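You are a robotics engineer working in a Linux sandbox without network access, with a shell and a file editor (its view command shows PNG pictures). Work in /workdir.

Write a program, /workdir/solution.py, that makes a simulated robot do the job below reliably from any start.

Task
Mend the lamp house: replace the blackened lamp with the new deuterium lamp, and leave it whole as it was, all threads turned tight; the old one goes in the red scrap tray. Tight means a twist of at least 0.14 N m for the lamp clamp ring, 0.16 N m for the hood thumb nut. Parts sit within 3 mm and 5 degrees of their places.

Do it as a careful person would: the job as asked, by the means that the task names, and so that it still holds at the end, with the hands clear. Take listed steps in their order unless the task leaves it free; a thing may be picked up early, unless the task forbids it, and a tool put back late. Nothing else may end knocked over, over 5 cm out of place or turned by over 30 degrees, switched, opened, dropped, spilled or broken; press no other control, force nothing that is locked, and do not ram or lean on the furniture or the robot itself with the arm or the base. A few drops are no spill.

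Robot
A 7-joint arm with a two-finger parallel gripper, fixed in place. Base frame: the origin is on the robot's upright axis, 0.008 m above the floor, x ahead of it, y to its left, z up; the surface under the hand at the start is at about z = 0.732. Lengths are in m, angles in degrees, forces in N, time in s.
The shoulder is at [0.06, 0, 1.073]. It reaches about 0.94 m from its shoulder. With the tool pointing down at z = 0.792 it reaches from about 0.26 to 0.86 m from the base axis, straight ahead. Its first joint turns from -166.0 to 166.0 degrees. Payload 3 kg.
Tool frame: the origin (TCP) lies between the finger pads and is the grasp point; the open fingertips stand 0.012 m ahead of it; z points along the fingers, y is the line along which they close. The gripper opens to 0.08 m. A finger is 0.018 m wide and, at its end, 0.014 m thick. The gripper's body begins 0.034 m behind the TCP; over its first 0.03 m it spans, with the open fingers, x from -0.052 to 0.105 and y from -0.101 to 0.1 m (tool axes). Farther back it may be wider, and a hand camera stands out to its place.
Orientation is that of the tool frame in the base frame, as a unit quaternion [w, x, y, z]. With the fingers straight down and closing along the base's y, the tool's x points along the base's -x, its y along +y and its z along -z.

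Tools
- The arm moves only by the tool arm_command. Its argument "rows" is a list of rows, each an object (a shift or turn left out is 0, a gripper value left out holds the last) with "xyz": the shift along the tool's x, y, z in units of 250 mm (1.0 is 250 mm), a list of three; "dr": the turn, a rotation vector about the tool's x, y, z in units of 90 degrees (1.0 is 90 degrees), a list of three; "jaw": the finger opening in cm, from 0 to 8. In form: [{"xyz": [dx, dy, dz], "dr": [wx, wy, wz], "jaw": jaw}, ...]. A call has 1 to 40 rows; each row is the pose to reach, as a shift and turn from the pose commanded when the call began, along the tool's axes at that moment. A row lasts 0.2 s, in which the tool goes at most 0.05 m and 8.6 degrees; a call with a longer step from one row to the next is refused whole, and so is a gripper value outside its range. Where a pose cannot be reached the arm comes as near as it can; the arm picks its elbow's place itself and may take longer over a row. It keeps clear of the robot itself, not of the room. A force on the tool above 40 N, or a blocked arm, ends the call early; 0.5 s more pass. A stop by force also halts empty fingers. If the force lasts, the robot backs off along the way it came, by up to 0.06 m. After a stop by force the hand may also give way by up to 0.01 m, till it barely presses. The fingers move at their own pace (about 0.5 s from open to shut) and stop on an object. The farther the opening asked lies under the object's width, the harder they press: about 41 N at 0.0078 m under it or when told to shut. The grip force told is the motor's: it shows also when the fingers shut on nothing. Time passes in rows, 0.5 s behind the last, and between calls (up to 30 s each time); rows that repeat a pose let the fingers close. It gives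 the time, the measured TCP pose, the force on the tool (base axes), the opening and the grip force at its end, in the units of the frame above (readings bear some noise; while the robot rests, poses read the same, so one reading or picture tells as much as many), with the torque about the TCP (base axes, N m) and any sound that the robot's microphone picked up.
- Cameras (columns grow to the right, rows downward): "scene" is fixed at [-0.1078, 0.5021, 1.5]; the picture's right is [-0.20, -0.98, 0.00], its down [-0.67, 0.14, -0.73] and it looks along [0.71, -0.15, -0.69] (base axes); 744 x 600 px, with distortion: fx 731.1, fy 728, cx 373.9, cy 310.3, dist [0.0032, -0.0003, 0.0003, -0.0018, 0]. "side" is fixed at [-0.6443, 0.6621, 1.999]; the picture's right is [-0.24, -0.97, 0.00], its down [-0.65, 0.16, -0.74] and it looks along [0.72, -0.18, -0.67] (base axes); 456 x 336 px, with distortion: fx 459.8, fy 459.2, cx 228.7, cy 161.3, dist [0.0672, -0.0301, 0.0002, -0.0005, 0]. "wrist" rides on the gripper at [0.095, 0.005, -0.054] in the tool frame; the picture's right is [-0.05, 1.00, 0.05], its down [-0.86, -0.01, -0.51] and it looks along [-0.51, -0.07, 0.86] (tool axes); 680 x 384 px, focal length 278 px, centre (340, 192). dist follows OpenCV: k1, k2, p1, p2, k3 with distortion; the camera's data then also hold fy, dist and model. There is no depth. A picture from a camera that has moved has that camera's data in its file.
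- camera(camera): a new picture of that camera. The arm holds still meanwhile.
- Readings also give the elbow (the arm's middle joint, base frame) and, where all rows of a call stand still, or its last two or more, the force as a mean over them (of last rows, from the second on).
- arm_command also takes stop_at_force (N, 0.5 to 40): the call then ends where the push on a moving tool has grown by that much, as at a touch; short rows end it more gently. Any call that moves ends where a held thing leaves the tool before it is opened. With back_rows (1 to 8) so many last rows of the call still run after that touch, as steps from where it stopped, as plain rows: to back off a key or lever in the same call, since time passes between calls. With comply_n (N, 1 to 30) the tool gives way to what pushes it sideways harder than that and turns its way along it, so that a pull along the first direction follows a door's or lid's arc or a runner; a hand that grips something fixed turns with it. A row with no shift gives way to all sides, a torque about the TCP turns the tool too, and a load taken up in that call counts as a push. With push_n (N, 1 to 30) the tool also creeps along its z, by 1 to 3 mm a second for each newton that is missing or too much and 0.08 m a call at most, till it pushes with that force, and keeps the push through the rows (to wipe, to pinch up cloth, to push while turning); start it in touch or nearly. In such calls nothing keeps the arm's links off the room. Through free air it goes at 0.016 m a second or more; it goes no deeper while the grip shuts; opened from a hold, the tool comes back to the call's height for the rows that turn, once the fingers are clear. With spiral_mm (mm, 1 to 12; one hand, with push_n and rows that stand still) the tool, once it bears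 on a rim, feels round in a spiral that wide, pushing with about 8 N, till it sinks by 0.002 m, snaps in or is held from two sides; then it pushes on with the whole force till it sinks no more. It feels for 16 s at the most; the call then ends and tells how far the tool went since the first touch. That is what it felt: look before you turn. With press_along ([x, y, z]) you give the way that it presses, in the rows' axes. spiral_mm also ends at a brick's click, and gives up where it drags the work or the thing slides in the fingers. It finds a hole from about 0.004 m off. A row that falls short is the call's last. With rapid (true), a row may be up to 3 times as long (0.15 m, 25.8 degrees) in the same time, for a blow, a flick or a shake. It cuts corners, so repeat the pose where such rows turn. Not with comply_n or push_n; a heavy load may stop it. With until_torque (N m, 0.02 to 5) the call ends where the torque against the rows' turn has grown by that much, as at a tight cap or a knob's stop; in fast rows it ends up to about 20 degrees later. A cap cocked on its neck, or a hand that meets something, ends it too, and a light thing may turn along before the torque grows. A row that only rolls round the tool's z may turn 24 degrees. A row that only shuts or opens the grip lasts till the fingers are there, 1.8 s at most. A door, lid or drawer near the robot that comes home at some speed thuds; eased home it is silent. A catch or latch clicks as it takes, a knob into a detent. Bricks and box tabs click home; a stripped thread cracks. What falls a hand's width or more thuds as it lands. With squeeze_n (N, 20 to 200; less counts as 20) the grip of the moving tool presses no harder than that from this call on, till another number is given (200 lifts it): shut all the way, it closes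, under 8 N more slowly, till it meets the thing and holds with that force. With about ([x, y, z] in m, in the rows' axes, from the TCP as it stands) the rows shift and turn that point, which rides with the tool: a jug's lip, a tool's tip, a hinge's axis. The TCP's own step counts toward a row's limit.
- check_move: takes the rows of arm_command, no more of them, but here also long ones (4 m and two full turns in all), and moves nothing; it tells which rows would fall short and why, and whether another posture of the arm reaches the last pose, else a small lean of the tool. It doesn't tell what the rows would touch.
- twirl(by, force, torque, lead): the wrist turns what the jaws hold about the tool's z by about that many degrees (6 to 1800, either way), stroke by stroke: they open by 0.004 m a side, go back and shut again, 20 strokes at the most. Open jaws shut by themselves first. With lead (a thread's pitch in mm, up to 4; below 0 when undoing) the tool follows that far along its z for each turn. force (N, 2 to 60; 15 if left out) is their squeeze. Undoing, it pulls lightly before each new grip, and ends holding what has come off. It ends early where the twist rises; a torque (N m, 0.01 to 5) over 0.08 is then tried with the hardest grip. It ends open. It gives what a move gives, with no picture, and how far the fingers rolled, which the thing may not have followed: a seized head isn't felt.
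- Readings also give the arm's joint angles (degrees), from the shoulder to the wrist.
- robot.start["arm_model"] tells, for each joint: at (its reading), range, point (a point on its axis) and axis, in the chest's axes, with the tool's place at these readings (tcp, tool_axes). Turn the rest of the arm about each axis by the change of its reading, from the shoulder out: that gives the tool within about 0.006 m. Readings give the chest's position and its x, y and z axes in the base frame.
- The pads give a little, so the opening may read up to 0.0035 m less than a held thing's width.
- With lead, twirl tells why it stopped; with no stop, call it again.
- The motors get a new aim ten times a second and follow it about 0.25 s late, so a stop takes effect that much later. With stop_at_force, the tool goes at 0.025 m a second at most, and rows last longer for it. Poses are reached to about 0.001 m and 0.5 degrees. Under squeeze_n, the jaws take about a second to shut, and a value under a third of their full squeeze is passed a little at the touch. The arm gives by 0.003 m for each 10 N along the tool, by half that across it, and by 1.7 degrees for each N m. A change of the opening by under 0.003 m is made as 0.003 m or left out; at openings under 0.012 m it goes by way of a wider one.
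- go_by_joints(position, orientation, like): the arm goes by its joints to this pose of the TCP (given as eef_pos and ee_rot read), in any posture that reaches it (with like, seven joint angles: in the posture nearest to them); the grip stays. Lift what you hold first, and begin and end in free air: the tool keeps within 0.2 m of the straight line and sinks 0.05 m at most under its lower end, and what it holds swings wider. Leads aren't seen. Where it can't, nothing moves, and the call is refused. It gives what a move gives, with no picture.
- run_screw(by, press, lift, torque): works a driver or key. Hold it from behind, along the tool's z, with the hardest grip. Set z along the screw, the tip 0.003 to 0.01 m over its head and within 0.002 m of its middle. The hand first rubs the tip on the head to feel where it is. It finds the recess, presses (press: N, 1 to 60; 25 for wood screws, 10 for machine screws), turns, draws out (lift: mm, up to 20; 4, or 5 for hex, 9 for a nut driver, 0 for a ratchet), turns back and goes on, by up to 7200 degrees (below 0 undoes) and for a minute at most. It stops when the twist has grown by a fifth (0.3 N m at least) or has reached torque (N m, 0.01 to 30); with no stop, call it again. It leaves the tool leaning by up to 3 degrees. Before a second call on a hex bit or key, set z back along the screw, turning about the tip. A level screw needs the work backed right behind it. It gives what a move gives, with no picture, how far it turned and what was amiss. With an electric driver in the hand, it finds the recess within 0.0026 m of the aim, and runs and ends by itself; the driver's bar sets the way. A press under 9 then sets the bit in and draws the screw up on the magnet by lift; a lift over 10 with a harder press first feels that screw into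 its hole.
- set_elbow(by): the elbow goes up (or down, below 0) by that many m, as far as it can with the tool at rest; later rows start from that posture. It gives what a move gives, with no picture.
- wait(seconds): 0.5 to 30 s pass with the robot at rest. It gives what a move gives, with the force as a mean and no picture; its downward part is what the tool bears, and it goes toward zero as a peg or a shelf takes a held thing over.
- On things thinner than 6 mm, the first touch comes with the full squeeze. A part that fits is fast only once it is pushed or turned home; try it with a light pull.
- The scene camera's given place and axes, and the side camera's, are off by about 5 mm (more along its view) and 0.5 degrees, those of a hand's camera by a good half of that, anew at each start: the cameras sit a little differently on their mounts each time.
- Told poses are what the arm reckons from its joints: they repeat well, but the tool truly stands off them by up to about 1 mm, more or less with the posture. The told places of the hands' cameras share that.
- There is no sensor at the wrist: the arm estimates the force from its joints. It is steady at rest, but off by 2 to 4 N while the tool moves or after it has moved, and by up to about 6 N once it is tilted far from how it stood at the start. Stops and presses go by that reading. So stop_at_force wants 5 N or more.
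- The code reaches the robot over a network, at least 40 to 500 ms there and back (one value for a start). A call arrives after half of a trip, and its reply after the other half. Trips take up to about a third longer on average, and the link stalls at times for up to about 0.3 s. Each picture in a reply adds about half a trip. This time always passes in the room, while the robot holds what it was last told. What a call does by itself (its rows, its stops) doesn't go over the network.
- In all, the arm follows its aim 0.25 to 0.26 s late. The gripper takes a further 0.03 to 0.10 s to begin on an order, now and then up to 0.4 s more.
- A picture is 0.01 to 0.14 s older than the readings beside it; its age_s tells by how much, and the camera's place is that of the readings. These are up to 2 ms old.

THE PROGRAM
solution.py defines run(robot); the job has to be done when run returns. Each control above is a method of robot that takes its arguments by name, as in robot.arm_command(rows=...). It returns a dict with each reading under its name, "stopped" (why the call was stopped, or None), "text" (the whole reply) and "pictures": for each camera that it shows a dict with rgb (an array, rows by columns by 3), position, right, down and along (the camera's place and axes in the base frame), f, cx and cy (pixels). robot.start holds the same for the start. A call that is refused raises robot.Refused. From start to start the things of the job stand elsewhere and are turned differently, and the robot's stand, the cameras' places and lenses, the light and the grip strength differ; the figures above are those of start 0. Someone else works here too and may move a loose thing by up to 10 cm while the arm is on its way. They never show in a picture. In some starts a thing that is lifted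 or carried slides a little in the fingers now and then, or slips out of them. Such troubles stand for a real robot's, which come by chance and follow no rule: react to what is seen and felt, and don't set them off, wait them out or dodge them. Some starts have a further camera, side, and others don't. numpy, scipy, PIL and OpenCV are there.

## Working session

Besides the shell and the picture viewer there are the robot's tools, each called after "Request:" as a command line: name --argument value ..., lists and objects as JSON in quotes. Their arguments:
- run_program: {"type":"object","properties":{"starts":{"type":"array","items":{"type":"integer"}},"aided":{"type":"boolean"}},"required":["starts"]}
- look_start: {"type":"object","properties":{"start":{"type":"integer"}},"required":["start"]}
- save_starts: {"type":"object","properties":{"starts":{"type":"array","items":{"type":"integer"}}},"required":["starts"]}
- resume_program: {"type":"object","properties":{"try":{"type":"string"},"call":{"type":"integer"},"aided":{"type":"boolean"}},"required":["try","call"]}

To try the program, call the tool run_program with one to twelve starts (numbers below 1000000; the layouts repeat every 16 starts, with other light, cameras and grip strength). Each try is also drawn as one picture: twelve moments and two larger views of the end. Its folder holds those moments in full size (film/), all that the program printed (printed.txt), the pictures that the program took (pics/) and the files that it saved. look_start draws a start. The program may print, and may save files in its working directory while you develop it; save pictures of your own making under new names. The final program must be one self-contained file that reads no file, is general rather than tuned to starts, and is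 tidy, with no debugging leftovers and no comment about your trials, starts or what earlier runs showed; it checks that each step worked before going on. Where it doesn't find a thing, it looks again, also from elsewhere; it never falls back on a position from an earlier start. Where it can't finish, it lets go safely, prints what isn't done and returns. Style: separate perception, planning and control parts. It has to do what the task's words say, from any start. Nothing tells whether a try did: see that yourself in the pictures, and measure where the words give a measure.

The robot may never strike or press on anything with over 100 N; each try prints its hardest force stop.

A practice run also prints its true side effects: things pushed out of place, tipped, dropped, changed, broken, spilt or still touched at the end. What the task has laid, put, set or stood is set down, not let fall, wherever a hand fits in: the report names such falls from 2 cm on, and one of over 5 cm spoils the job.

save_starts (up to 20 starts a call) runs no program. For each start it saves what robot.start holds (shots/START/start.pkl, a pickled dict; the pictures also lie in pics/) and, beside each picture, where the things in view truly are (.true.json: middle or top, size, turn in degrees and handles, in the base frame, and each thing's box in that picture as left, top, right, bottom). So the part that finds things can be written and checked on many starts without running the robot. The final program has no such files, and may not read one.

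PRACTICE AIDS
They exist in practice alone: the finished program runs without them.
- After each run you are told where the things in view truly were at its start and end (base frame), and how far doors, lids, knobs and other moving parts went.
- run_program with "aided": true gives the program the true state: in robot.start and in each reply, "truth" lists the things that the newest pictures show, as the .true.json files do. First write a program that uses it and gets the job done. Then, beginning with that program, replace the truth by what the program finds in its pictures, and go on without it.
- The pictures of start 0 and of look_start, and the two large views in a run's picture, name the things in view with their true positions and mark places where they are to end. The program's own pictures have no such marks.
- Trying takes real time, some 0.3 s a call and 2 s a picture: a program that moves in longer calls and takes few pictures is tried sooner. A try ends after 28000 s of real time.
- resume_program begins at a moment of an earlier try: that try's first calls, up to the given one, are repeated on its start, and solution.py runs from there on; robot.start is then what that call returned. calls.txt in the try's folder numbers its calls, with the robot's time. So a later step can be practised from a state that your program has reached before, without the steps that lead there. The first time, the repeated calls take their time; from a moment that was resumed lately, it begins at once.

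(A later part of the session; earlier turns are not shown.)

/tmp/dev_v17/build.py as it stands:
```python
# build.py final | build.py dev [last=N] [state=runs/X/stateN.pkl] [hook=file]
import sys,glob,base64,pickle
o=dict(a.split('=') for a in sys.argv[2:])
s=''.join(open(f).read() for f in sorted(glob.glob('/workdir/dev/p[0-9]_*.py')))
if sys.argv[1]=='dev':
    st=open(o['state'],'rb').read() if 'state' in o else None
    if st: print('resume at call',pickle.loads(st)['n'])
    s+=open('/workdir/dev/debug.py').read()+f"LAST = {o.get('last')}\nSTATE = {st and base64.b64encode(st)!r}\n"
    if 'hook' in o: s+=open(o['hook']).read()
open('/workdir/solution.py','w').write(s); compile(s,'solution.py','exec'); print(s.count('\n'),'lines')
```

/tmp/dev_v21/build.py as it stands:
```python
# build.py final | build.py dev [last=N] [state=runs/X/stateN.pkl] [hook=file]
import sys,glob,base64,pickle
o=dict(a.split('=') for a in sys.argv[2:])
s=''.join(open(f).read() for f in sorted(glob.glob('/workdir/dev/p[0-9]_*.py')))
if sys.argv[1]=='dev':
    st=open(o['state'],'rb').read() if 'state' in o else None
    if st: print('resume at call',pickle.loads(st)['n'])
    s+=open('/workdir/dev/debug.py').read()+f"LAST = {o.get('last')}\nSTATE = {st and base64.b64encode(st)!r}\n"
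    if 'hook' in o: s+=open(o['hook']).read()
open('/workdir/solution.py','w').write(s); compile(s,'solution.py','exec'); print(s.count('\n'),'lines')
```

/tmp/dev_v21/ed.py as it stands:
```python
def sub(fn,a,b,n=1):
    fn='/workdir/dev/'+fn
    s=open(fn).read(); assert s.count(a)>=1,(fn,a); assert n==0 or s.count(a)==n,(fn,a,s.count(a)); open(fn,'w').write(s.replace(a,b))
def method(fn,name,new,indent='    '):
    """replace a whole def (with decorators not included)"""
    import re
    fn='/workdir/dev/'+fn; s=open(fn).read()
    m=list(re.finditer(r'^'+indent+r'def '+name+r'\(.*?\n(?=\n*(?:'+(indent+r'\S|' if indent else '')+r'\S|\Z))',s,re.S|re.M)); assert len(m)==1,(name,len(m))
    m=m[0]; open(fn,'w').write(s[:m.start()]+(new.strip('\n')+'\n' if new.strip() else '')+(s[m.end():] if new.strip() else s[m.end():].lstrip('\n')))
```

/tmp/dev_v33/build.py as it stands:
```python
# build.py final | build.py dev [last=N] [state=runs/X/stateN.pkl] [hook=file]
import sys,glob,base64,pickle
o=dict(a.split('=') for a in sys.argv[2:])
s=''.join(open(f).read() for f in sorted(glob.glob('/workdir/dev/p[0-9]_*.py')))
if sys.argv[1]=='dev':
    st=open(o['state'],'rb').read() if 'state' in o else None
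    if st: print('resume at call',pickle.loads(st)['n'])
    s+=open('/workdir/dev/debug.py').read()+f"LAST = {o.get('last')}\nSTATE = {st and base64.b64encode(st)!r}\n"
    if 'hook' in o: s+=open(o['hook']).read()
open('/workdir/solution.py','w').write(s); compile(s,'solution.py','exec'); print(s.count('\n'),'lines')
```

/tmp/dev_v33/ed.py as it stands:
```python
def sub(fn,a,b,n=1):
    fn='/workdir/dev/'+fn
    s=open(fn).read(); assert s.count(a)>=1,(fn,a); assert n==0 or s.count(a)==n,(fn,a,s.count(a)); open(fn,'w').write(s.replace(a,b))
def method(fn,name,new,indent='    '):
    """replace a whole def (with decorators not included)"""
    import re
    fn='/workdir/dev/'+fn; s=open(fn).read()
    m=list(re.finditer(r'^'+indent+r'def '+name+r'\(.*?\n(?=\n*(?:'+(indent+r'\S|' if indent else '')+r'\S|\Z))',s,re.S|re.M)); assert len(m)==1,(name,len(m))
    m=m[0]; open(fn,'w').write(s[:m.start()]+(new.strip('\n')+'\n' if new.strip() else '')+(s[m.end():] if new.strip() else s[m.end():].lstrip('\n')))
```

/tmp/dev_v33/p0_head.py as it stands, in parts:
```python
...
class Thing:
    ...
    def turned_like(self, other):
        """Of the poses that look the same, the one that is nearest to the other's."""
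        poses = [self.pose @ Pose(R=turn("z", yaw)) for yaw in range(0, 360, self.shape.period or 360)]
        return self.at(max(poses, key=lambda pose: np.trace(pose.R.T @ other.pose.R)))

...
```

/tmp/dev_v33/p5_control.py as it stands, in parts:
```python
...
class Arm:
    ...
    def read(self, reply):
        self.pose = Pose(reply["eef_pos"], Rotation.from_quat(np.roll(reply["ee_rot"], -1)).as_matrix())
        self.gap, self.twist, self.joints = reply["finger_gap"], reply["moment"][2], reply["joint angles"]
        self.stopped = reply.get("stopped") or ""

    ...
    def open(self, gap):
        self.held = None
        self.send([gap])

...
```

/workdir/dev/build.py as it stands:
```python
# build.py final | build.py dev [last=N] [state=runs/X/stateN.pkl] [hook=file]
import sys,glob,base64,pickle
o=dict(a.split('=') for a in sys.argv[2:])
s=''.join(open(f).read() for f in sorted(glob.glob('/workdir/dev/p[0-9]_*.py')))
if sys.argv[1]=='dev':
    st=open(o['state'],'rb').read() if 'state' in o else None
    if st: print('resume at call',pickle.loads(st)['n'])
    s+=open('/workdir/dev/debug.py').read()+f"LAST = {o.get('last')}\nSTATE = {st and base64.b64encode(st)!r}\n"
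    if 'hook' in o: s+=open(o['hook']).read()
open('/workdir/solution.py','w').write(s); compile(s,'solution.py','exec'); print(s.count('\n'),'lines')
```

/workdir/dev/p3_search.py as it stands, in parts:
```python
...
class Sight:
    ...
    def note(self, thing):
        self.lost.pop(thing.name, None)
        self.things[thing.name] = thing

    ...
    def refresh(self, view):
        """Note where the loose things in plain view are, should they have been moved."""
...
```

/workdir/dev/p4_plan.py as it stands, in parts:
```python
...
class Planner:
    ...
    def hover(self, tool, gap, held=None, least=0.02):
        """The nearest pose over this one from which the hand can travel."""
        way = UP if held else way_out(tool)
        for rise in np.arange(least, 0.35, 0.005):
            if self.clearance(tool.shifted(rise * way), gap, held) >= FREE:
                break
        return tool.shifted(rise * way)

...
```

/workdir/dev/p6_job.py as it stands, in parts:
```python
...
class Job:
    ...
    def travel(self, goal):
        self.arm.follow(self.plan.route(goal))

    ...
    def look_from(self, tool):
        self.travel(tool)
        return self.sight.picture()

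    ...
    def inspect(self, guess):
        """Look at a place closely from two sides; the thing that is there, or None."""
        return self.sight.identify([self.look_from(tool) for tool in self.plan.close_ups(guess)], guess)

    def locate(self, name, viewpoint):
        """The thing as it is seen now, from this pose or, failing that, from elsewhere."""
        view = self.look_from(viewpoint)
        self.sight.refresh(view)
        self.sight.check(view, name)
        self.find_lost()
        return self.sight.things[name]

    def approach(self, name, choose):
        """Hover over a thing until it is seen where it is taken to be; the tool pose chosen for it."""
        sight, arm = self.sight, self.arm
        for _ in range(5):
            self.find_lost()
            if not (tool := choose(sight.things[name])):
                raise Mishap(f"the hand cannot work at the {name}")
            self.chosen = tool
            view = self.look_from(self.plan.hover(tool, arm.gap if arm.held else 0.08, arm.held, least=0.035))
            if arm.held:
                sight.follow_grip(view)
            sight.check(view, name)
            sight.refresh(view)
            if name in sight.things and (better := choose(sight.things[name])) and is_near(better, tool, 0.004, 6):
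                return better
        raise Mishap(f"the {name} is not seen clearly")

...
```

```bash
cd /workdir; python3 dev/build.py dev hook=dev/h2.py
```

```text
2212 lines
```

Request:
run_program --starts '[306,307,308]' --aided true

```text
start 306: the program ran to its end; ended at 1294 s after 700 calls; force stops 0; side effects: none; picture: runs/037_start306/film.png
truly, at the start (base frame, m): new deuterium lamp middle [0.39, 0.463, 0.748], turned 123.0 degrees; lamp hood middle [0.607, 0.44, 0.812], turned -39.0 degrees; hood thumb nut middle [0.565, 0.474, 0.852], turned -39.0 degrees; hood thumb nut middle [0.649, 0.407, 0.852], turned -39.0 degrees; red scrap tray top [0.838, 0.281, 0.736], turned -49.0 degrees; lamp house base middle [0.61, 0.438, 0.791], turned -39.0 degrees; lamp holder middle [0.451, 0.548, 0.744], turned -36.0 degrees
truly, at the end (base frame, m): new deuterium lamp middle [0.466, 0.301, 0.765], turned 160.0 degrees; heat shield middle [0.367, 0.42, 0.768], turned -29.0 degrees; lamp hood middle [0.647, 0.161, 0.786], turned -60.0 degrees; lamp clamp ring middle [0.326, 0.621, 0.742], turned 106.0 degrees; hood thumb nut middle [0.247, 0.542, 0.741], turned 69.0 degrees; hood thumb nut middle [0.567, -0.019, 0.741], turned 124.0 degrees; blackened lamp middle [0.839, 0.282, 0.769], turned -29.0 degrees; red scrap tray top [0.839, 0.281, 0.736], turned -49.0 degrees; lamp house base middle [0.61, 0.438, 0.791], turned -39.0 degrees; lamp holder middle [0.451, 0.548, 0.744], turned -36.0 degrees; red scrap tray middle [0.839, 0.281, 0.747], turned -49.0 degrees; leaflet middle [0.68, 0.64, 0.862], turned -47.0 degrees
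-1@0/0s 0@0/0s 1@29/63s 2@72/166s Trouble: the right nut slipped out of the fingers.
3@117/276s 4@133/313s 5@149/344s 6@255/505s 7@273/538s Trouble: the left nut slipped out of the fingers.
Trouble: the left nut slipped out of the fingers.
Trouble: the left nut slipped out of the fingers.
[left nut at holder t0: ok 132s @362] [clamp ring at base t0: ok 57s @415] Trouble: the new lamp slipped out of the fingers.
Trouble: the new lamp slipped out of the fingers.
[new lamp at base t0: ok 185s @536] [heat shield at base t55: ok 38s @574] [right nut at base t0: ok 69s @628] [clamp ring at holder t45: ok 34s @664] [new lamp at base t0: ok 41s @700]

start 307: the program ran to its end; ended at 1361 s after 713 calls; force stops 0; side effects: none; picture: runs/037_start307/film.png
truly, at the start (base frame, m): new deuterium lamp middle [0.073, 0.542, 0.761], turned 99.0 degrees; lamp hood middle [0.102, 0.62, 0.806], turned -7.0 degrees; hood thumb nut middle [0.052, 0.626, 0.844], turned -7.0 degrees; hood thumb nut middle [0.153, 0.613, 0.846], turned -83.0 degrees; red scrap tray top [0.401, 0.652, 0.735], turned 14.0 degrees; lamp holder middle [-0.144, 0.662, 0.742], turned 36.0 degrees; lamp house base middle [0.105, 0.619, 0.787], turned -7.0 degrees
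truly, at the end (base frame, m): new deuterium lamp middle [-0.138, 0.561, 0.761], turned -24.0 degrees; heat shield middle [-0.059, 0.42, 0.765], turned 82.0 degrees; lamp hood middle [0.342, 0.418, 0.782], turned -17.0 degrees; lamp clamp ring middle [0.262, 0.62, 0.74], turned 36.0 degrees; hood thumb nut middle [-0.079, 0.499, 0.739], turned -131.0 degrees; hood thumb nut middle [0.082, 0.46, 0.739], turned -102.0 degrees; blackened lamp middle [0.402, 0.653, 0.765], turned -27.0 degrees; red scrap tray top [0.401, 0.653, 0.735], turned 14.0 degrees; lamp holder middle [-0.144, 0.662, 0.742], turned 36.0 degrees; lamp house base middle [0.106, 0.617, 0.787], turned -8.0 degrees
-1@1/1s 0@2/4s 1@30/67s 2@71/166s 3@105/248s 4@121/281s 5@139/315s 6@275/546s 7@295/579s Trouble: the left nut is not seen clearly.
[left nut at base t45: ok 218s @424] [clamp ring at base t0: ok 68s @481] [new lamp at base t0: ok 45s @520] [heat shield at holder t55: ok 79s @580] [right nut at hood t45: ok 73s @639] [clamp ring at base t55: ok 48s @677] [new lamp at holder t0: ok 40s @713]

start 308: the program ran to its end; ended at 1628 s after 876 calls; force stops 0; side effects: none; picture: runs/037_start308/film.png
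truly, at the start (base frame, m): new deuterium lamp middle [0.322, 0.537, 0.765], turned -101.0 degrees; lamp hood middle [0.393, 0.609, 0.811], turned -30.0 degrees; hood thumb nut middle [0.348, 0.635, 0.851], turned 142.0 degrees; hood thumb nut middle [0.438, 0.583, 0.85], turned -30.0 degrees; red scrap tray top [0.645, 0.458, 0.738], turned -40.0 degrees
truly, at the end (base frame, m): new deuterium lamp middle [0.532, 0.248, 0.765], turned -179.0 degrees; heat shield middle [0.473, 0.109, 0.769], turned -29.0 degrees; lamp hood middle [0.134, 0.449, 0.786], turned 6.0 degrees; hood thumb nut middle [-0.048, 0.629, 0.742], turned 77.0 degrees; hood thumb nut middle [0.353, 0.429, 0.742], turned -156.0 degrees; blackened lamp middle [0.645, 0.459, 0.769], turned -50.0 degrees; red scrap tray top [0.645, 0.458, 0.738], turned -40.0 degrees; red scrap tray middle [0.645, 0.458, 0.748], turned -40.0 degrees; lamp house base middle [0.396, 0.607, 0.791], turned -30.0 degrees
-1@0/0s 0@0/0s 1@29/64s 2@70/156s 3@116/269s 4@132/301s 5@148/331s 6@252/486s 7@270/518s Trouble: the left nut is not seen clearly.
[left nut at hood t45: ok 436s @507] [clamp ring at hood t45: ok 73s @568] [new lamp at tray t-30: ok 122s @658] Trouble: something is in the way of the fingers at the heat shield.
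[heat shield at tray t45: ok 76s @719] [right nut at base t0: ok 44s @757] [clamp ring at hood t55: ok 40s @796] Trouble: something is in the way of the fingers at the new lamp.
[new lamp at base t45: ok 104s @876]
```

```bash
cd /workdir; for r in 307 308; do echo == $r; awk '/STAGED left nut/{p=1} /STAGED clamp/{p=0} p' runs/037_start$r/log.txt | grep -v "     \. \|leeway" | cut -c1-210 | head -62; done
```

```text
== 307
[309 t=611] STAGED left nut at base t45
[311 t=613]     PIC 37 wrist right nut:true-est=[-175 170 2] tilt 44/0
[311 t=613]   finds  left nut@[11.9 608.3 737.9] yaw=76.5 tilt=44.9 -> ((0.6201, left nut@[-210.3 886.9 735.9] yaw=178.1 tilt=43.0), (0.5690, left nut@[11.7 618.1 742.5] yaw=-87.3 tilt=90.0), (0.5105, left nut@
[313 t=620]     PIC 38 wrist right nut:true-est=[-175 170 2] tilt 44/0
[315 t=622]     PIC 39 wrist right nut:true-est=[-175 170 2] tilt 44/0
[315 t=622]   finds  left nut@[-210.3 886.9 735.9] yaw=178.1 tilt=43.0 -> ((0.4579, left nut@[-209.4 888.6 735.9] yaw=178.6 tilt=43.0)) cpu=1.6
[315 t=622]   finds  left nut@[-210.3 886.9 735.9] yaw=178.1 tilt=43.0 -> ((0.5463, left nut@[-211.2 870.8 735.9] yaw=174.4 tilt=43.0)) cpu=1.6
[315 t=622]      fit identify 0.39 left nut d=[0.8 -1.2 0.0] [0.0 0.0 0.6]
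[315 t=622]      fit identify 0.48 left nut d=[-4.4 6.2 -4.3] [0.2 2.3 1.0]
[315 t=622]      fit leaning 0.57 left nut d=[-8.0 -7.4 -8.8] [-3.9 18.8 -20.0]
[315 t=622]   inspect left nut@[-210.3 886.9 735.9] yaw=178.1 tilt=43.0 -> None cpu=3.9
[317 t=629]     PIC 40 wrist right nut:true-est=[-175 170 2] tilt 44/0
[319 t=631]     PIC 41 wrist right nut:true-est=[-175 170 2] tilt 44/0
[319 t=631]   finds  left nut@[11.7 618.1 742.5] yaw=-87.3 tilt=90.0 -> ((0.7330, left nut@[12.1 609.1 735.9] yaw=164.7 tilt=43.0)) cpu=0.9
[319 t=631]   finds  left nut@[11.7 618.1 742.5] yaw=-87.3 tilt=90.0 -> ((0.5751, left nut@[12.0 613.0 735.9] yaw=-171.1 tilt=43.0)) cpu=0.9
[319 t=631]      fit identify 0.93 left nut d=[0.5 -8.6 -6.6] [-35.3 40.3 -96.4]
[319 t=631]   inspect left nut@[11.7 618.1 742.5] yaw=-87.3 tilt=90.0 -> left nut@[12.2 609.5 735.9] yaw=169.7 tilt=43.0 cpu=2.2
[319 t=631]   look_for left nut@[11.9 608.3 737.9] yaw=76.5 tilt=44.9 -> left nut@[12.2 609.5 735.9] yaw=169.7 tilt=43.0 cpu=9.2
[319 t=631]   grasp left nut@[12.2 609.5 735.9] yaw=169.7 tilt=43.0 [52.4 624.5 842.5] spin=-98 tilt=180 -> [2.8 611.2 750.0] spin=74 tilt=45 cpu=0.0
[321 t=637]     PIC 42 wrist
[321 t=637]      fit track 0.84 left nut d=[0.4 -0.3 0.0] [-0.0 0.0 -2.4]
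[321 t=637]   grasp left nut@[12.6 609.2 735.9] yaw=167.3 tilt=43.0 [52.4 624.5 842.5] spin=-98 tilt=180 -> [3.3 611.3 747.1] spin=72 tilt=10 cpu=0.1
[321 t=637]   grasp left nut@[12.6 609.2 735.9] yaw=167.3 tilt=43.0 [52.4 624.5 842.5] spin=-98 tilt=180 -> [3.3 611.3 747.1] spin=72 tilt=10 cpu=0.1
[323 t=639]     PIC 43 wrist
[323 t=639]      fit track 0.55 left nut d=[-0.1 1.5 0.0] [0.0 0.0 1.7]
[323 t=639]   lose left nut@[12.6 609.2 735.9] yaw=167.3 tilt=43.0 -> None cpu=0.0
[325 t=642]     ELBOW [67 19 30 110 -11 54 -83] -> [67 19 30 110 -11 54 -83] e=[-0.0 0.4 0.3]
[326 t=642]     PIC 44 wrist right nut:true-est=[-175 170 2] tilt 44/0
[326 t=642]   finds  left nut@[12.6 609.2 735.9] yaw=167.3 tilt=43.0 -> ((0.6084, left nut@[-210.5 882.3 735.9] yaw=179.1 tilt=43.0), (0.5331, left nut@[11.4 618.2 742.5] yaw=-85.1 tilt=90.0), (0.4611, left nut
[328 t=647]     PIC 45 wrist right nut:true-est=[-175 170 2] tilt 44/0
[330 t=651]     ELBOW [85 65 36 65 -38 61 -154] -> [94 61 21 67 -22 56 -160] e=[0.3 -0.1 -0.3]
[331 t=651]     PIC 46 wrist right nut:true-est=[-175 170 2] tilt 44/0
[331 t=651]   finds  left nut@[-210.5 882.3 735.9] yaw=179.1 tilt=43.0 -> ((0.5288, left nut@[-209.9 895.1 735.9] yaw=-175.7 tilt=43.0)) cpu=1.9
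[331 t=651]   finds  left nut@[-210.5 882.3 735.9] yaw=179.1 tilt=43.0 -> () cpu=0.0
[331 t=651]      fit identify 0.24 left nut d=[1.0 13.2 0.0] [0.0 -0.0 2.3]
[331 t=651]      fit identify 0.29 left nut d=[0.4 -1.3 -0.5] [-0.0 2.3 -0.3]
[331 t=651]      fit leaning 0.27 left nut d=[-14.9 -0.9 12.0] [101.6 20.9 130.6]
[331 t=651]   inspect left nut@[-210.5 882.3 735.9] yaw=179.1 tilt=43.0 -> None cpu=2.7
[333 t=657]     PIC 47 wrist right nut:true-est=[-175 170 2] tilt 44/0
[335 t=660]     PIC 48 wrist right nut:true-est=[-175 170 2] tilt 44/0
[335 t=660]   finds  left nut@[11.4 618.2 742.5] yaw=-85.1 tilt=90.0 -> ((0.8883, left nut@[11.8 608.6 735.9] yaw=164.6 tilt=43.0), (0.6230, left nut@[18.3 647.6 742.5] yaw=-7.9 tilt=90.0)) cpu=0.9
[335 t=660]   finds  left nut@[11.4 618.2 742.5] yaw=-85.1 tilt=90.0 -> ((0.6672, left nut@[12.2 609.7 735.9] yaw=169.6 tilt=43.0)) cpu=0.9
[335 t=660]      fit identify 0.86 left nut d=[0.4 -9.2 -6.6] [-35.5 41.2 -101.4]
[335 t=660]   inspect left nut@[11.4 618.2 742.5] yaw=-85.1 tilt=90.0 -> left nut@[11.8 609.0 735.9] yaw=166.5 tilt=43.0 cpu=2.3
[335 t=660]   look_for left nut@[12.6 609.2 735.9] yaw=167.3 tilt=43.0 -> left nut@[11.8 609.0 735.9] yaw=166.5 tilt=43.0 cpu=7.1
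[335 t=660]   grasp left nut@[11.8 609.0 735.9] yaw=166.5 tilt=43.0 [52.4 624.5 842.5] spin=-98 tilt=180 -> [2.5 611.2 747.1] spin=71 tilt=10 cpu=0.1
[337 t=665]     PIC 49 wrist
[337 t=665]      fit track 0.47 left nut d=[0.7 2.1 0.0] [0.0 0.0 4.4]
[337 t=665]   lose left nut@[11.8 609.0 735.9] yaw=166.5 tilt=43.0 -> None cpu=0.0
[339 t=667]     PIC 50 wrist right nut:true-est=[-175 170 2] tilt 44/0
[339 t=667]   finds  left nut@[11.8 609.0 735.9] yaw=166.5 tilt=43.0 -> ((0.5797, left nut@[-210.8 887.1 735.9] yaw=178.5 tilt=43.0), (0.5770, left nut@[10.8 602.1 742.5] yaw=78.3 tilt=90.0), (0.5023, left nut@
[341 t=673]     PIC 51 wrist right nut:true-est=[-175 170 2] tilt 44/0
[343 t=676]     PIC 52 wrist right nut:true-est=[-175 170 2] tilt 44/0
[343 t=676]   finds  left nut@[-210.8 887.1 735.9] yaw=178.5 tilt=43.0 -> ((0.4506, left nut@[-209.1 886.1 735.9] yaw=178.6 tilt=43.0)) cpu=1.4
[343 t=676]   finds  left nut@[-210.8 887.1 735.9] yaw=178.5 tilt=43.0 -> () cpu=0.0
[343 t=676]      fit identify 0.24 left nut d=[1.7 -1.1 0.0] [-0.0 -0.0 0.1]
[343 t=676]      fit identify 0.29 left nut d=[1.0 -0.2 -0.2] [0.0 2.5 0.2]
[343 t=676]      fit leaning 0.28 left nut d=[-14.2 -2.0 12.5] [105.4 6.0 122.9]
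[343 t=676]   inspect left nut@[-210.8 887.1 735.9] yaw=178.5 tilt=43.0 -> None cpu=2.2
[345 t=681]     PIC 53 wrist right nut:true-est=[-175 170 2] tilt 44/0
[347 t=684]     PIC 54 wrist right nut:true-est=[-175 170 2] tilt 44/0
[347 t=684]   finds  left nut@[10.8 602.1 742.5] yaw=78.3 tilt=90.0 -> ((0.9039, left nut@[12.1 609.2 735.9] yaw=168.7 tilt=43.0), (0.6365, left nut@[18.5 647.7 742.5] yaw=-8.1 tilt=90.0)) cpu=0.9
== 308
[285 t=556] STAGED left nut at hood t45
[287 t=558]     PIC 36 wrist right nut:true-est=[-421 46 3] tilt 42/0
[287 t=558]   finds  left nut@[58.5 453.9 740.1] yaw=115.6 tilt=45.1 -> ((0.5237, left nut@[-5.8 760.9 738.8] yaw=140.2 tilt=43.0), (0.5042, left nut@[62.9 291.2 745.5] yaw=152.4 tilt=90.0), (0.4920, left nut@[
[289 t=566]     PIC 37 wrist right nut:true-est=[-421 46 3] tilt 42/0
[291 t=568]     PIC 38 wrist right nut:true-est=[-421 46 3] tilt 42/0
[291 t=568]   finds  left nut@[-5.8 760.9 738.8] yaw=140.2 tilt=43.0 -> () cpu=1.2
[291 t=568]   finds  left nut@[-5.8 760.9 738.8] yaw=140.2 tilt=43.0 -> () cpu=1.4
[291 t=568]      fit identify 0.09 left nut d=[-1.4 2.6 0.0] [-0.0 0.0 -4.2]
[291 t=568]      fit identify 0.10 left nut d=[1.6 3.9 2.1] [-1.0 -0.6 -1.5]
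[291 t=568]      fit leaning 0.24 left nut d=[2.6 12.8 0.7] [0.6 3.3 17.9]
[291 t=568]   inspect left nut@[-5.8 760.9 738.8] yaw=140.2 tilt=43.0 -> None cpu=3.2
[293 t=574]     PIC 39 wrist right nut:true-est=[-421 46 3] tilt 42/0
[295 t=576]     PIC 40 wrist right nut:true-est=[-421 46 3] tilt 42/0
[295 t=576]   finds  left nut@[62.9 291.2 745.5] yaw=152.4 tilt=90.0 -> () cpu=0.0
[295 t=576]   finds  left nut@[62.9 291.2 745.5] yaw=152.4 tilt=90.0 -> () cpu=0.0
[295 t=576]      fit identify 0.05 left nut d=[3.2 1.8 0.0] [-0.0 0.0 8.6]
[295 t=576]      fit identify 0.05 left nut d=[0.0 -3.9 2.2] [-0.4 -0.5 4.2]
[295 t=576]      fit leaning 0.26 left nut d=[3.6 -10.7 -17.3] [19.6 -23.3 36.2]
[295 t=576]   inspect left nut@[62.9 291.2 745.5] yaw=152.4 tilt=90.0 -> None cpu=0.9
[295 t=576]   finds  left nut@[58.5 453.9 740.1] yaw=115.6 tilt=45.1 -> () cpu=0.0
[295 t=576]   finds  left nut@[58.5 453.9 740.1] yaw=115.6 tilt=45.1 -> () cpu=0.0
[295 t=576]   finds  left nut@[58.5 453.9 740.1] yaw=115.6 tilt=45.1 -> ((0.6397, left nut@[138.6 442.2 828.6] yaw=95.9 tilt=90.0)) cpu=0.5
[297 t=579]     PIC 41 wrist right nut:true-est=[-421 46 3] tilt 42/0
[299 t=581]     PIC 42 wrist right nut:true-est=[-421 46 3] tilt 42/0
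[299 t=581]   finds  left nut@[138.6 442.2 828.6] yaw=95.9 tilt=90.0 -> () cpu=0.0
[299 t=581]   finds  left nut@[138.6 442.2 828.6] yaw=95.9 tilt=90.0 -> () cpu=0.0
[299 t=581]      fit identify 0.44 left nut d=[-0.9 -1.1 0.0] [-0.0 -0.0 0.2]
[299 t=581]      fit identify 0.45 left nut d=[-1.1 -1.1 1.3] [-0.8 -0.1 -0.6]
[299 t=581]      fit leaning 0.56 left nut d=[-2.9 2.5 -1.1] [4.9 1.6 1.3]
[299 t=581]   inspect left nut@[138.6 442.2 828.6] yaw=95.9 tilt=90.0 -> None cpu=0.7
[300 t=581]     PIC 43 scene right nut:true-est=[-421 46 3] tilt 42/0
[300 t=581]   finds  left nut@[58.5 453.9 740.1] yaw=115.6 tilt=45.1 -> ((0.4900, left nut@[170.2 681.2 738.8] yaw=86.3 tilt=43.0)) cpu=3.6
[302 t=588]     PIC 44 wrist right nut:true-est=[-421 46 3] tilt 42/0
[304 t=590]     PIC 45 wrist right nut:true-est=[-421 46 3] tilt 42/0
[304 t=590]   finds  left nut@[170.2 681.2 738.8] yaw=86.3 tilt=43.0 -> ((0.8268, left nut@[165.0 714.2 738.8] yaw=84.8 tilt=43.0)) cpu=2.1
[304 t=590]   finds  left nut@[170.2 681.2 738.8] yaw=86.3 tilt=43.0 -> ((0.6487, left nut@[161.7 727.9 738.8] yaw=168.7 tilt=43.0)) cpu=2.0
[304 t=590]      fit identify 0.54 left nut d=[-5.0 32.9 0.0] [0.0 -0.0 -0.1]
[304 t=590]      fit identify 0.54 left nut d=[-5.7 36.3 -1.9] [11.9 -0.9 -5.9]
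[304 t=590]      fit leaning 0.61 left nut d=[3.4 6.8 -2.4] [35.4 11.7 34.9]
[304 t=590]   inspect left nut@[170.2 681.2 738.8] yaw=86.3 tilt=43.0 -> None cpu=4.8
[304 t=590]   finds  left nut@[58.5 453.9 740.1] yaw=115.6 tilt=45.1 -> () cpu=0.0
[304 t=590]   finds  left nut@[58.5 453.9 740.1] yaw=115.6 tilt=45.1 -> () cpu=0.0
[304 t=590]   finds  left nut@[58.5 453.9 740.1] yaw=115.6 tilt=45.1 -> () cpu=1.1
[306 t=600]     PIC 46 wrist right nut:true-est=[-421 46 3] tilt 42/0
[306 t=600]   finds  left nut@[58.5 453.9 740.1] yaw=115.6 tilt=45.1 -> ((0.9494, left nut@[58.8 456.2 738.8] yaw=173.1 tilt=43.0)) cpu=3.0
[308 t=605]     PIC 47 wrist right nut:true-est=[-421 46 3] tilt 42/0
[310 t=607]     PIC 48 wrist right nut:true-est=[-421 46 3] tilt 42/0
[310 t=607]   finds  left nut@[58.8 456.2 738.8] yaw=173.1 tilt=43.0 -> ((0.8674, left nut@[58.4 456.0 738.8] yaw=170.2 tilt=43.0)) cpu=0.8
[310 t=607]   finds  left nut@[58.8 456.2 738.8] yaw=173.1 tilt=43.0 -> ((0.8464, left nut@[58.1 459.4 738.8] yaw=-169.9 tilt=43.0)) cpu=0.9
[310 t=607]      fit identify 0.97 left nut d=[-0.5 -0.2 0.0] [-0.0 -0.0 -1.4]
[310 t=607]   inspect left nut@[58.8 456.2 738.8] yaw=173.1 tilt=43.0 -> left nut@[58.3 456.1 738.8] yaw=171.7 tilt=43.0 cpu=2.1
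[310 t=607]   look_for left nut@[58.5 453.9 740.1] yaw=115.6 tilt=45.1 -> left nut@[58.3 456.1 738.8] yaw=171.7 tilt=43.0 cpu=24.4
[310 t=607]   pinch left nut@[58.3 456.1 738.8] yaw=171.7 tilt=43.0 -> [45.6 458.0 751.4] spin=79 tilt=30 cpu=0.4
[310 t=607]   grasp left nut@[58.3 456.1 738.8] yaw=171.7 tilt=43.0 [348.2 634.0 847.2] spin=-95 tilt=180 -> [45.6 458.0 751.4] spin=79 tilt=30 cpu=0.6
[312 t=613]     PIC 49 wrist
[312 t=613]      fit track 0.00 left nut d=[0.0 0.0 0.0] [0.0 0.0 0.0]
[312 t=613]   lose left nut@[58.3 456.1 738.8] yaw=171.7 tilt=43.0 -> None cpu=0.0
[314 t=615]     PIC 50 wrist right nut:true-est=[-421 46 3] tilt 42/0
[314 t=615]   finds  left nut@[58.3 456.1 738.8] yaw=171.7 tilt=43.0 -> ((0.4887, left nut@[63.0 293.5 745.5] yaw=152.8 tilt=90.0), (0.4865, left nut@[-2.9 764.9 738.8] yaw=139.3 tilt=43.0), (0.4840, left nut@[
[316 t=621]     PIC 51 wrist right nut:true-est=[-421 46 3] tilt 42/0
[318 t=623]     PIC 52 wrist right nut:true-est=[-421 46 3] tilt 42/0
[318 t=623]   finds  left nut@[63.0 293.5 745.5] yaw=152.8 tilt=90.0 -> () cpu=0.0
```

```bash
cd /workdir; cat > /tmp/e.py <<'E'
exec(open('/workdir/dev/ed.py').read())
sub('p6_job.py','''        """Hover over a thing until it is seen where it is taken to be; the tool pose chosen for it."""
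''','''        """Hover over a thing until it is seen where it is taken to be; the tool pose chosen for it.

        What does not show from there is looked at from the sides.
        """
''')
sub('p6_job.py','''            view = self.look_from(self.plan.hover(tool, arm.gap if arm.held else 0.08, arm.held, least=0.035))
''','''            hover = self.plan.hover(tool, arm.gap if arm.held else 0.08, arm.held, least=0.035)
            view = self.look_from(hover)
''')
sub('p6_job.py','''            sight.refresh(view)
            if name in sight.things and (better''','''            sight.refresh(view)
            if (unseen := sight.lost.get(name)) and (found := self.inspect(unseen)):
                sight.note(found.turned_like(unseen))
                self.travel(self.plan.hover(hover, arm.gap, arm.held, least=0))
            if name in sight.things and (better''')
E
python3 /tmp/e.py; sed "s/for name in \['left nut'.*/for name in ['left nut']:/" dev/h2.py > dev/h3.py; python3 dev/build.py dev state=runs/037_start308/state7.pkl hook=dev/h3.py; sed -n 80,120p dev/debug.py
```

```text
resume at call 270
2219 lines
    S = self.sight; first = 0
    if STATE:
        d = pickle.loads(base64.b64decode(STATE)); first = d['i']; _L['n'] = d['n']
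        S.mounts = {k: np.array(v) for k, v in d['mounts'].items()}; S.level = d['level']; S.table = np.array(d['table']); self.arm.aim = Pose(*d['aim'])
        for t in d['things']: S.note(_unpack(t))
    else: _L['n'] = 0
    seen = set()
    def wrap_step(i, text, fn):
        def g():
            _log('STEP', i, text)
            if i not in seen:
                seen.add(i); print(f"{i}@{_L['n']}/{_L['clock']:.0f}s", end=' ')
                pickle.dump(dict(i=i, n=_L['n'], mounts={k: v.tolist() for k, v in S.mounts.items()}, level=float(S.level), table=np.round(S.table, 5).tolist(), aim=(self.arm.aim.p.tolist(), self.arm.aim.R.tolist()), things=[_pack(t) for t in S.things.values()]), open(f'state{i}.pkl', 'wb'))
                if i == 1: _log('mount', _f(S.mounts['wrist'][:3] * 1e3), _f(S.mounts['wrist'][3:], 2), S.level, S.things['base'].scale, *map(_d, S.things.values()))
                HOOK(self, i)
            try: fn()
            except Exception as e:
                if not isinstance(e, Mishap): print(traceback.format_exc()[-700:]); _log(traceback.format_exc())
                raise
        return text, g
    return [wrap_step(i, *s) for i, s in enumerate(_steps(self), -1)][first + 1 if STATE else 0:LAST and LAST + 1]
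Job.steps = _steps2
def HOOK(job, i): pass
```

```bash
cd /workdir; python3 - <<'E'
exec(open('/workdir/dev/ed.py').read())
sub('p6_job.py','self.travel(self.plan.hover(hover, arm.gap, arm.held, least=0))','self.travel(hover)')
E
python3 dev/build.py dev state=runs/037_start308/state7.pkl hook=dev/h3.py
```

```text
resume at call 270
2219 lines
```

Request:
resume_program --try "037_start308" --call 270 --aided true

```text
start 308: the program ran to its end; ended at 681 s after 87 calls; force stops 0; side effects: none; picture: runs/038_start308/film.png
truly, at the start (base frame, m): new deuterium lamp middle [0.322, 0.537, 0.765], turned -101.0 degrees; lamp hood middle [0.393, 0.609, 0.811], turned -30.0 degrees; hood thumb nut middle [0.348, 0.635, 0.851], turned 142.0 degrees; hood thumb nut middle [0.438, 0.583, 0.85], turned -30.0 degrees; red scrap tray top [0.645, 0.458, 0.738], turned -40.0 degrees
truly, at the end (base frame, m): new deuterium lamp middle [0.322, 0.537, 0.765], turned -101.0 degrees; heat shield middle [0.354, 0.369, 0.769], turned -39.0 degrees; lamp hood middle [0.134, 0.449, 0.786], turned 6.0 degrees; lamp clamp ring middle [0.533, 0.309, 0.743], turned -143.0 degrees; hood thumb nut middle [-0.047, 0.629, 0.742], turned 67.0 degrees; hood thumb nut middle [0.473, 0.409, 0.742], turned -97.0 degrees; blackened lamp middle [0.645, 0.459, 0.769], turned -50.0 degrees; red scrap tray top [0.645, 0.458, 0.738], turned -40.0 degrees; lamp holder middle [0.166, 0.727, 0.746], turned -19.0 degrees; lamp house base middle [0.396, 0.607, 0.791], turned -30.0 degrees
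7@270/518s [left nut at hood t45: ok 125s @357]
```

```bash
cd /workdir; python3 dev/build.py final; rm -rf /tmp/dev_v39; cp -r dev /tmp/dev_v39; awk 'length>120' solution.py; python3 -m pyflakes solution.py 2>&1 | head; grep -n -i "truth\|pickle\|open(\"\|debug\|trial\|start [0-9]\|TODO" solution.py; python3 - <<'E'
import ast,re,collections
s=open('/workdir/solution.py').read(); t=ast.parse(s)
names=[n.name for n in ast.walk(t) if isinstance(n,(ast.FunctionDef,ast.ClassDef))]
for n in t.body:
    if isinstance(n,ast.Assign): names+=[x.id for tg in n.targets for x in ast.walk(tg) if isinstance(x,ast.Name)]
    if isinstance(n,(ast.Import,ast.ImportFrom)): names+=[a.asname or a.name for a in n.names]
used=collections.Counter([n.id for n in ast.walk(t) if isinstance(n,ast.Name) and isinstance(n.ctx,ast.Load)]+[n.attr for n in ast.walk(t) if isinstance(n,ast.Attribute)])
print('unused:',[n for n in set(names) if not used[n]])
E
cat dev/p2_percept.py | sed -n 1,250p
```

```text
2079 lines
python3.13: No module named pyflakes
unused: ['__matmul__']
# =============================================================================
# Perception
# =============================================================================

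MOUNT_ERROR = np.array([0.003, 0.003, 0.003, 0.3, 0.3, 0.3])
SEEN = 0.55

# Freedoms of a fit: standard deviations of the three shifts and the three turns.
SLIDING = (0.01, 0.01, 0, 0, 0, 10)
LEVEL = (0.01, 0.01, 0.004, 0, 0, 10)
ON_AXIS = (0.0003, 0.0003, 0.003, 0, 0, 1)
TURNING = (0.001, 0.001, 0.001, 0, 0, 10)
LOOSE = (0.01, 0.01, 0.004, 4, 4, 10)
ALONG_FINGERS = (0.0001, 0.0003, 0.003, 0, 0, 0.1)
BETWEEN_FINGERS = (0.003, 0.0003, 0.002, 0.3, 4, 0.5)

Edges = namedtuple("Edges", "points pixels normals weights share")


class View:
    """A picture with its camera. `hand` is the gripper as it stood then."""

    BINS = 8

    def __init__(self, picture):
        self.rgb = np.asarray(picture["rgb"], np.uint8)
        self.size = np.array(self.rgb.shape[1::-1])
        self.focal = np.array([picture["f"], picture.get("fy", picture["f"])], float)
        self.centre = np.array([picture["cx"], picture["cy"]], float) - 0.5
        self.dist = np.array(picture["dist"], float) if picture.get("dist") is not None else np.zeros(5)
        axes = np.array([picture["right"], picture["down"], picture["along"]], float).T
        self.told = Pose(picture["position"], Rotation.from_matrix(axes).as_matrix())
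        self.pose = self.told
        self.hand = None
        self._responses = {}

    def mount(self, error):
        """Correct the camera's place by a shift and a turn in its own axes."""
        self.pose = self.told @ Pose(error[:3], from_rotvec(error[3:]))
        return self

    def project(self, points):
        local = self.pose.local(points)
        xy = np.clip(local[..., :2] / np.maximum(local[..., 2:], 1e-3), -3, 3)
        if self.dist.any():
            k1, k2, p1, p2, k3 = self.dist
            x, y = xy[..., 0], xy[..., 1]
            r2 = np.minimum(x * x + y * y, 1.0)
            radial = 1 + r2 * (k1 + r2 * (k2 + r2 * k3))
            xy = np.stack([x * radial + 2 * p1 * x * y + p2 * (r2 + 2 * x * x),
                           y * radial + 2 * p2 * x * y + p1 * (r2 + 2 * y * y)], -1)
        return xy * self.focal + self.centre

    def on_plane(self, pixels, z):
        """Where the rays through these pixels meet the level plane at height z."""
        xy = ((np.asarray(pixels, float) - self.centre) / self.focal).reshape(-1, 1, 2)
        xy = cv2.undistortPoints(xy, np.eye(3), self.dist)[:, 0]
        rays = np.column_stack([xy, np.ones(len(xy))]) @ self.pose.R.T
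        return self.pose.p + rays * (z - self.pose.p[2]) / np.minimum(rays[:, 2:], -1e-3)

    def shows(self, pixels, border=3):
        return np.all((pixels >= border) & (pixels <= self.size - 1 - border), axis=-1)

    def pixel_size(self, point):
        return max(self.pose.local(point)[2], 0.02) / self.focal[0]

    @staticmethod
    def sample(image, pixels):
        pixels = pixels.astype(np.float32)
        return cv2.remap(image, pixels[..., 0], pixels[..., 1], cv2.INTER_LINEAR, borderMode=cv2.BORDER_REPLICATE)

    @cached_property
    def smooth(self):
        return cv2.GaussianBlur(self.rgb.astype(np.float32), (0, 0), 0.7)

    @cached_property
    def hsv(self):
        return cv2.cvtColor(cv2.GaussianBlur(self.smooth, (0, 0), 0.8) / 255, cv2.COLOR_RGB2HSV)

    def coloured(self, colour):
        hue, leeway, saturation = colour
        return (np.abs(wrap(self.hsv[..., 0] - hue)) < leeway) & (self.hsv[..., 1] > saturation)

    @cached_property
    def dark(self):
        """A mask of the wide dark areas, such as the bare table."""
        grey = self.smooth.mean(2).astype(np.uint8)
        mask = cv2.threshold(grey, 0, 1, cv2.THRESH_BINARY_INV | cv2.THRESH_OTSU)[1]
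        return cv2.morphologyEx(mask, cv2.MORPH_OPEN, np.ones((13, 13), np.uint8)) > 0

    @cached_property
    def tensor(self):
        """Per pixel: the colour gradient's xx, xy and yy, and the slope of a faint edge there."""
        gx = cv2.Sobel(self.smooth, cv2.CV_32F, 1, 0, scale=1 / 8)
        gy = cv2.Sobel(self.smooth, cv2.CV_32F, 0, 1, scale=1 / 8)
        xx, xy, yy = (gx * gx).mean(2), (gx * gy).mean(2), (gy * gy).mean(2)
        grain = np.sqrt(np.percentile(xx + yy, 35))
        return np.dstack([xx, xy, yy, 0.8 * grain + 0.012 * self.smooth.mean(2) + 0.2]).astype(np.float32)

    @cached_property
    def sharp(self):
        """A mask of the pixels on clear edges."""
        xx, _, yy, faint = np.moveaxis(self.tensor, -1, 0)
        return np.sqrt(xx + yy) > 2.5 * faint

    @staticmethod
    def slopes(tensor, nx, ny):
        """The slope across an edge with this normal, and how edge-like it is (0 to 1)."""
        xx, xy, yy, faint = np.moveaxis(tensor, -1, 0)
        across = np.maximum(xx * nx * nx + 2 * xy * nx * ny + yy * ny * ny, 0)
        excess = np.maximum(np.sqrt(across) - 1.5 * np.sqrt(np.maximum(xx + yy - across, 0)), 0) / faint
        return np.sqrt(across), excess ** 2 / (1 + excess ** 2)

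    def profiles(self, edges, offsets):
        pixels = edges.pixels[:, None] + offsets[None, :, None] * edges.normals[:, None]
        return self.slopes(self.sample(self.tensor, pixels), edges.normals[:, :1], edges.normals[:, 1:])

    def responses(self, reach):
        """For each direction: how edge-like the picture is within `reach` pixels."""
        if reach not in self._responses:
            calm = cv2.GaussianBlur(self.tensor, (0, 0), 0.8)
            self._responses[reach] = np.array([
                cv2.blur(grown(self.slopes(calm, np.cos(a), np.sin(a))[1], reach), (3, 3))
                for a in np.arange(self.BINS) * np.pi / self.BINS])
        return self._responses[reach]

    def edges(self, thing, others=None):
        """The thing's edges in this picture. With `others`, only those that are in plain view."""
        points, tangents, weights = thing.outline(self.pose.p)
        pixels = self.project(points)
        along = self.project(points + 1e-4 * tangents) - pixels
        stretch = np.linalg.norm(along, axis=1) + 1e-9
        normals = along[:, ::-1] * [-1, 1] / stretch[:, None]
        weights = weights * np.minimum(stretch * self.pixel_size(thing.middle) / 1e-4, 1)
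        seen = np.ones(len(points), bool)
        if others is not None:
            seen = self.shows(pixels)
            nearer = points + 0.015 * (self.pose.p - points)
            for other in others:
                if other.name != thing.name:
                    seen &= ~other.blocks(nearer, self.pose.p, 0.0008)
            if self.hand is not None:
                seen &= ~self.hand.blocks(points, self.pose.p, 0.001)
        return Edges(points[seen], pixels[seen], normals[seen], weights[seen],
                     weights[seen].sum() / (weights.sum() + 1e-9))

    def cover(self, things, grow=3):
        """A mask of the pixels that these things take up."""
        mask = np.zeros(self.rgb.shape[:2], np.uint8)
        for thing in things:
            for solid in thing.shape.solids:
                points = thing.pose.apply(solid.surface(0.02) * thing.scale)
                points = points[self.pose.local(points)[:, 2] > 0.01]
                if len(points):
                    cv2.fillConvexPoly(mask, cv2.convexHull(np.round(self.project(points)).astype(np.int32)), 1)
        return grown(mask, grow) > 0

    def lines(self, things, grow=2):
        """A mask of the pixels on the edges of these things."""
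        mask = np.zeros(self.rgb.shape[:2], np.uint8)
        for thing in things:
            x, y = np.round(self.edges(thing, things).pixels).astype(int).T
            mask[y, x] = 1
        return grown(mask, grow) > 0


def grown(image, pixels):
    return cv2.dilate(image.astype(np.float32), np.ones((2 * pixels + 1, 2 * pixels + 1), np.uint8))


def match(view, thing, others):
    """How well the picture bears out the thing's edges and colour, from 0 to 1."""
    edges = view.edges(thing, others)
    if len(edges.points) < 8:
        return 0.0
    found = view.profiles(edges, np.linspace(-1, 1, 5))[1].max(1)
    score = np.average(found, weights=edges.weights + 1e-9) * min(1, max(edges.share / 0.3, len(found) / 60))
    if thing.shape.colour:
        score *= min(1, view.coloured(thing.shape.colour)[view.cover([thing], 0)].mean() / 0.1)
    return float(score)


def nearest_edges(view, edges, reach):
    """Along each normal: the offset in pixels of the likeliest edge, and its strength."""
    step = 0.5
    offsets = np.arange(-reach, reach + step / 2, step)
    slope, strength = view.profiles(edges, offsets)
    slope = cv2.GaussianBlur(slope, (5, 1), 0.9)
    peak = np.zeros(slope.shape, bool)
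    peak[:, 1:-1] = (slope[:, 1:-1] >= slope[:, :-2]) & (slope[:, 1:-1] > slope[:, 2:])
    merit = peak * strength * np.sqrt(slope) * np.exp(-0.5 * (offsets / (0.6 * reach)) ** 2)
    best = np.clip(merit.argmax(1), 1, len(offsets) - 2)
    rows = np.arange(len(best))
    before, top, after = slope[rows, best - 1], slope[rows, best], slope[rows, best + 1]
    between = np.clip(0.5 * (after - before) / np.maximum(2 * top - before - after, 1e-6), -1, 1)
    return offsets[best] + step * between, (peak * strength)[rows, best]


def fit(views, things, freedoms, others=(), reaches=(5, 4, 3, 2, 2), axes=np.eye(3), scale=0.0, mount=None):
    """Move the things until their edges lie on those in the pictures.

    A freedom gives how far a thing may shift along and turn about `axes` (six
    standard deviations; 0 holds it). `scale` does that for their common size.
    With `mount`, the hand camera's mounting error is fitted too, and returned.
    """
    sigma = np.concatenate([*freedoms, [scale], MOUNT_ERROR if mount is not None else np.zeros(6)])
    total = np.zeros(len(sigma))
    if mount is not None:
        total[-6:] = mount / MOUNT_ERROR
        views = [view.mount(mount) for view in views]
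    degree = np.pi / 180
    for reach in reaches:
        rows, offsets, weights = [], [], []
        for view, (k, thing) in itertools.product(views, enumerate(things)):
            edges = view.edges(thing, [*things, *others])
            if len(edges.points) < 6:
                continue
            offset, strength = nearest_edges(view, edges, reach)
            pull = np.stack([np.sum((view.project(edges.points + 1e-5 * e) - edges.pixels) * edges.normals, 1)
                             for e in np.eye(3)], 1) / 1e-5
            row = np.zeros((len(offset), len(sigma)))
            row[:, 6 * k:6 * k + 3] = pull @ axes
            row[:, 6 * k + 3:6 * k + 6] = np.cross(edges.points - thing.middle, pull) @ axes * degree
            row[:, -7] = np.sum((edges.points - thing.pose.p) * pull, 1)
            row[:, -6:-3] = -pull @ view.pose.R
            row[:, -3:] = -np.cross(edges.points - view.pose.p, pull) @ view.pose.R * degree
            rows.append(row * sigma)
            offsets.append(offset)
            weights.append(strength * edges.weights)
        if not rows:
            break
        rows, offsets, weights = np.vstack(rows), np.concatenate(offsets), np.concatenate(weights)
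        change = np.zeros(len(sigma))
        for tolerance in reach * np.array([1.0, 0.5, 0.3, 0.25]):
            trust = weights / (1 + ((offsets - rows @ change) / tolerance) ** 2)
            change = np.linalg.solve(rows.T @ (rows * trust[:, None]) + np.eye(len(sigma)),
                                     rows.T @ (trust * offsets) - total)
        total += change
        change *= sigma
        for k, thing in enumerate(things):
            shift, spin = axes @ change[6 * k:6 * k + 3], from_rotvec(axes @ change[6 * k + 3:6 * k + 6])
            thing.pose = Pose(thing.middle + shift + spin @ (thing.pose.p - thing.middle), spin @ thing.pose.R)
            thing.scale *= 1 + change[-7]
        if mount is not None:
            mount = total[-6:] * MOUNT_ERROR
            views = [view.mount(mount) for view in views]
    return mount
```

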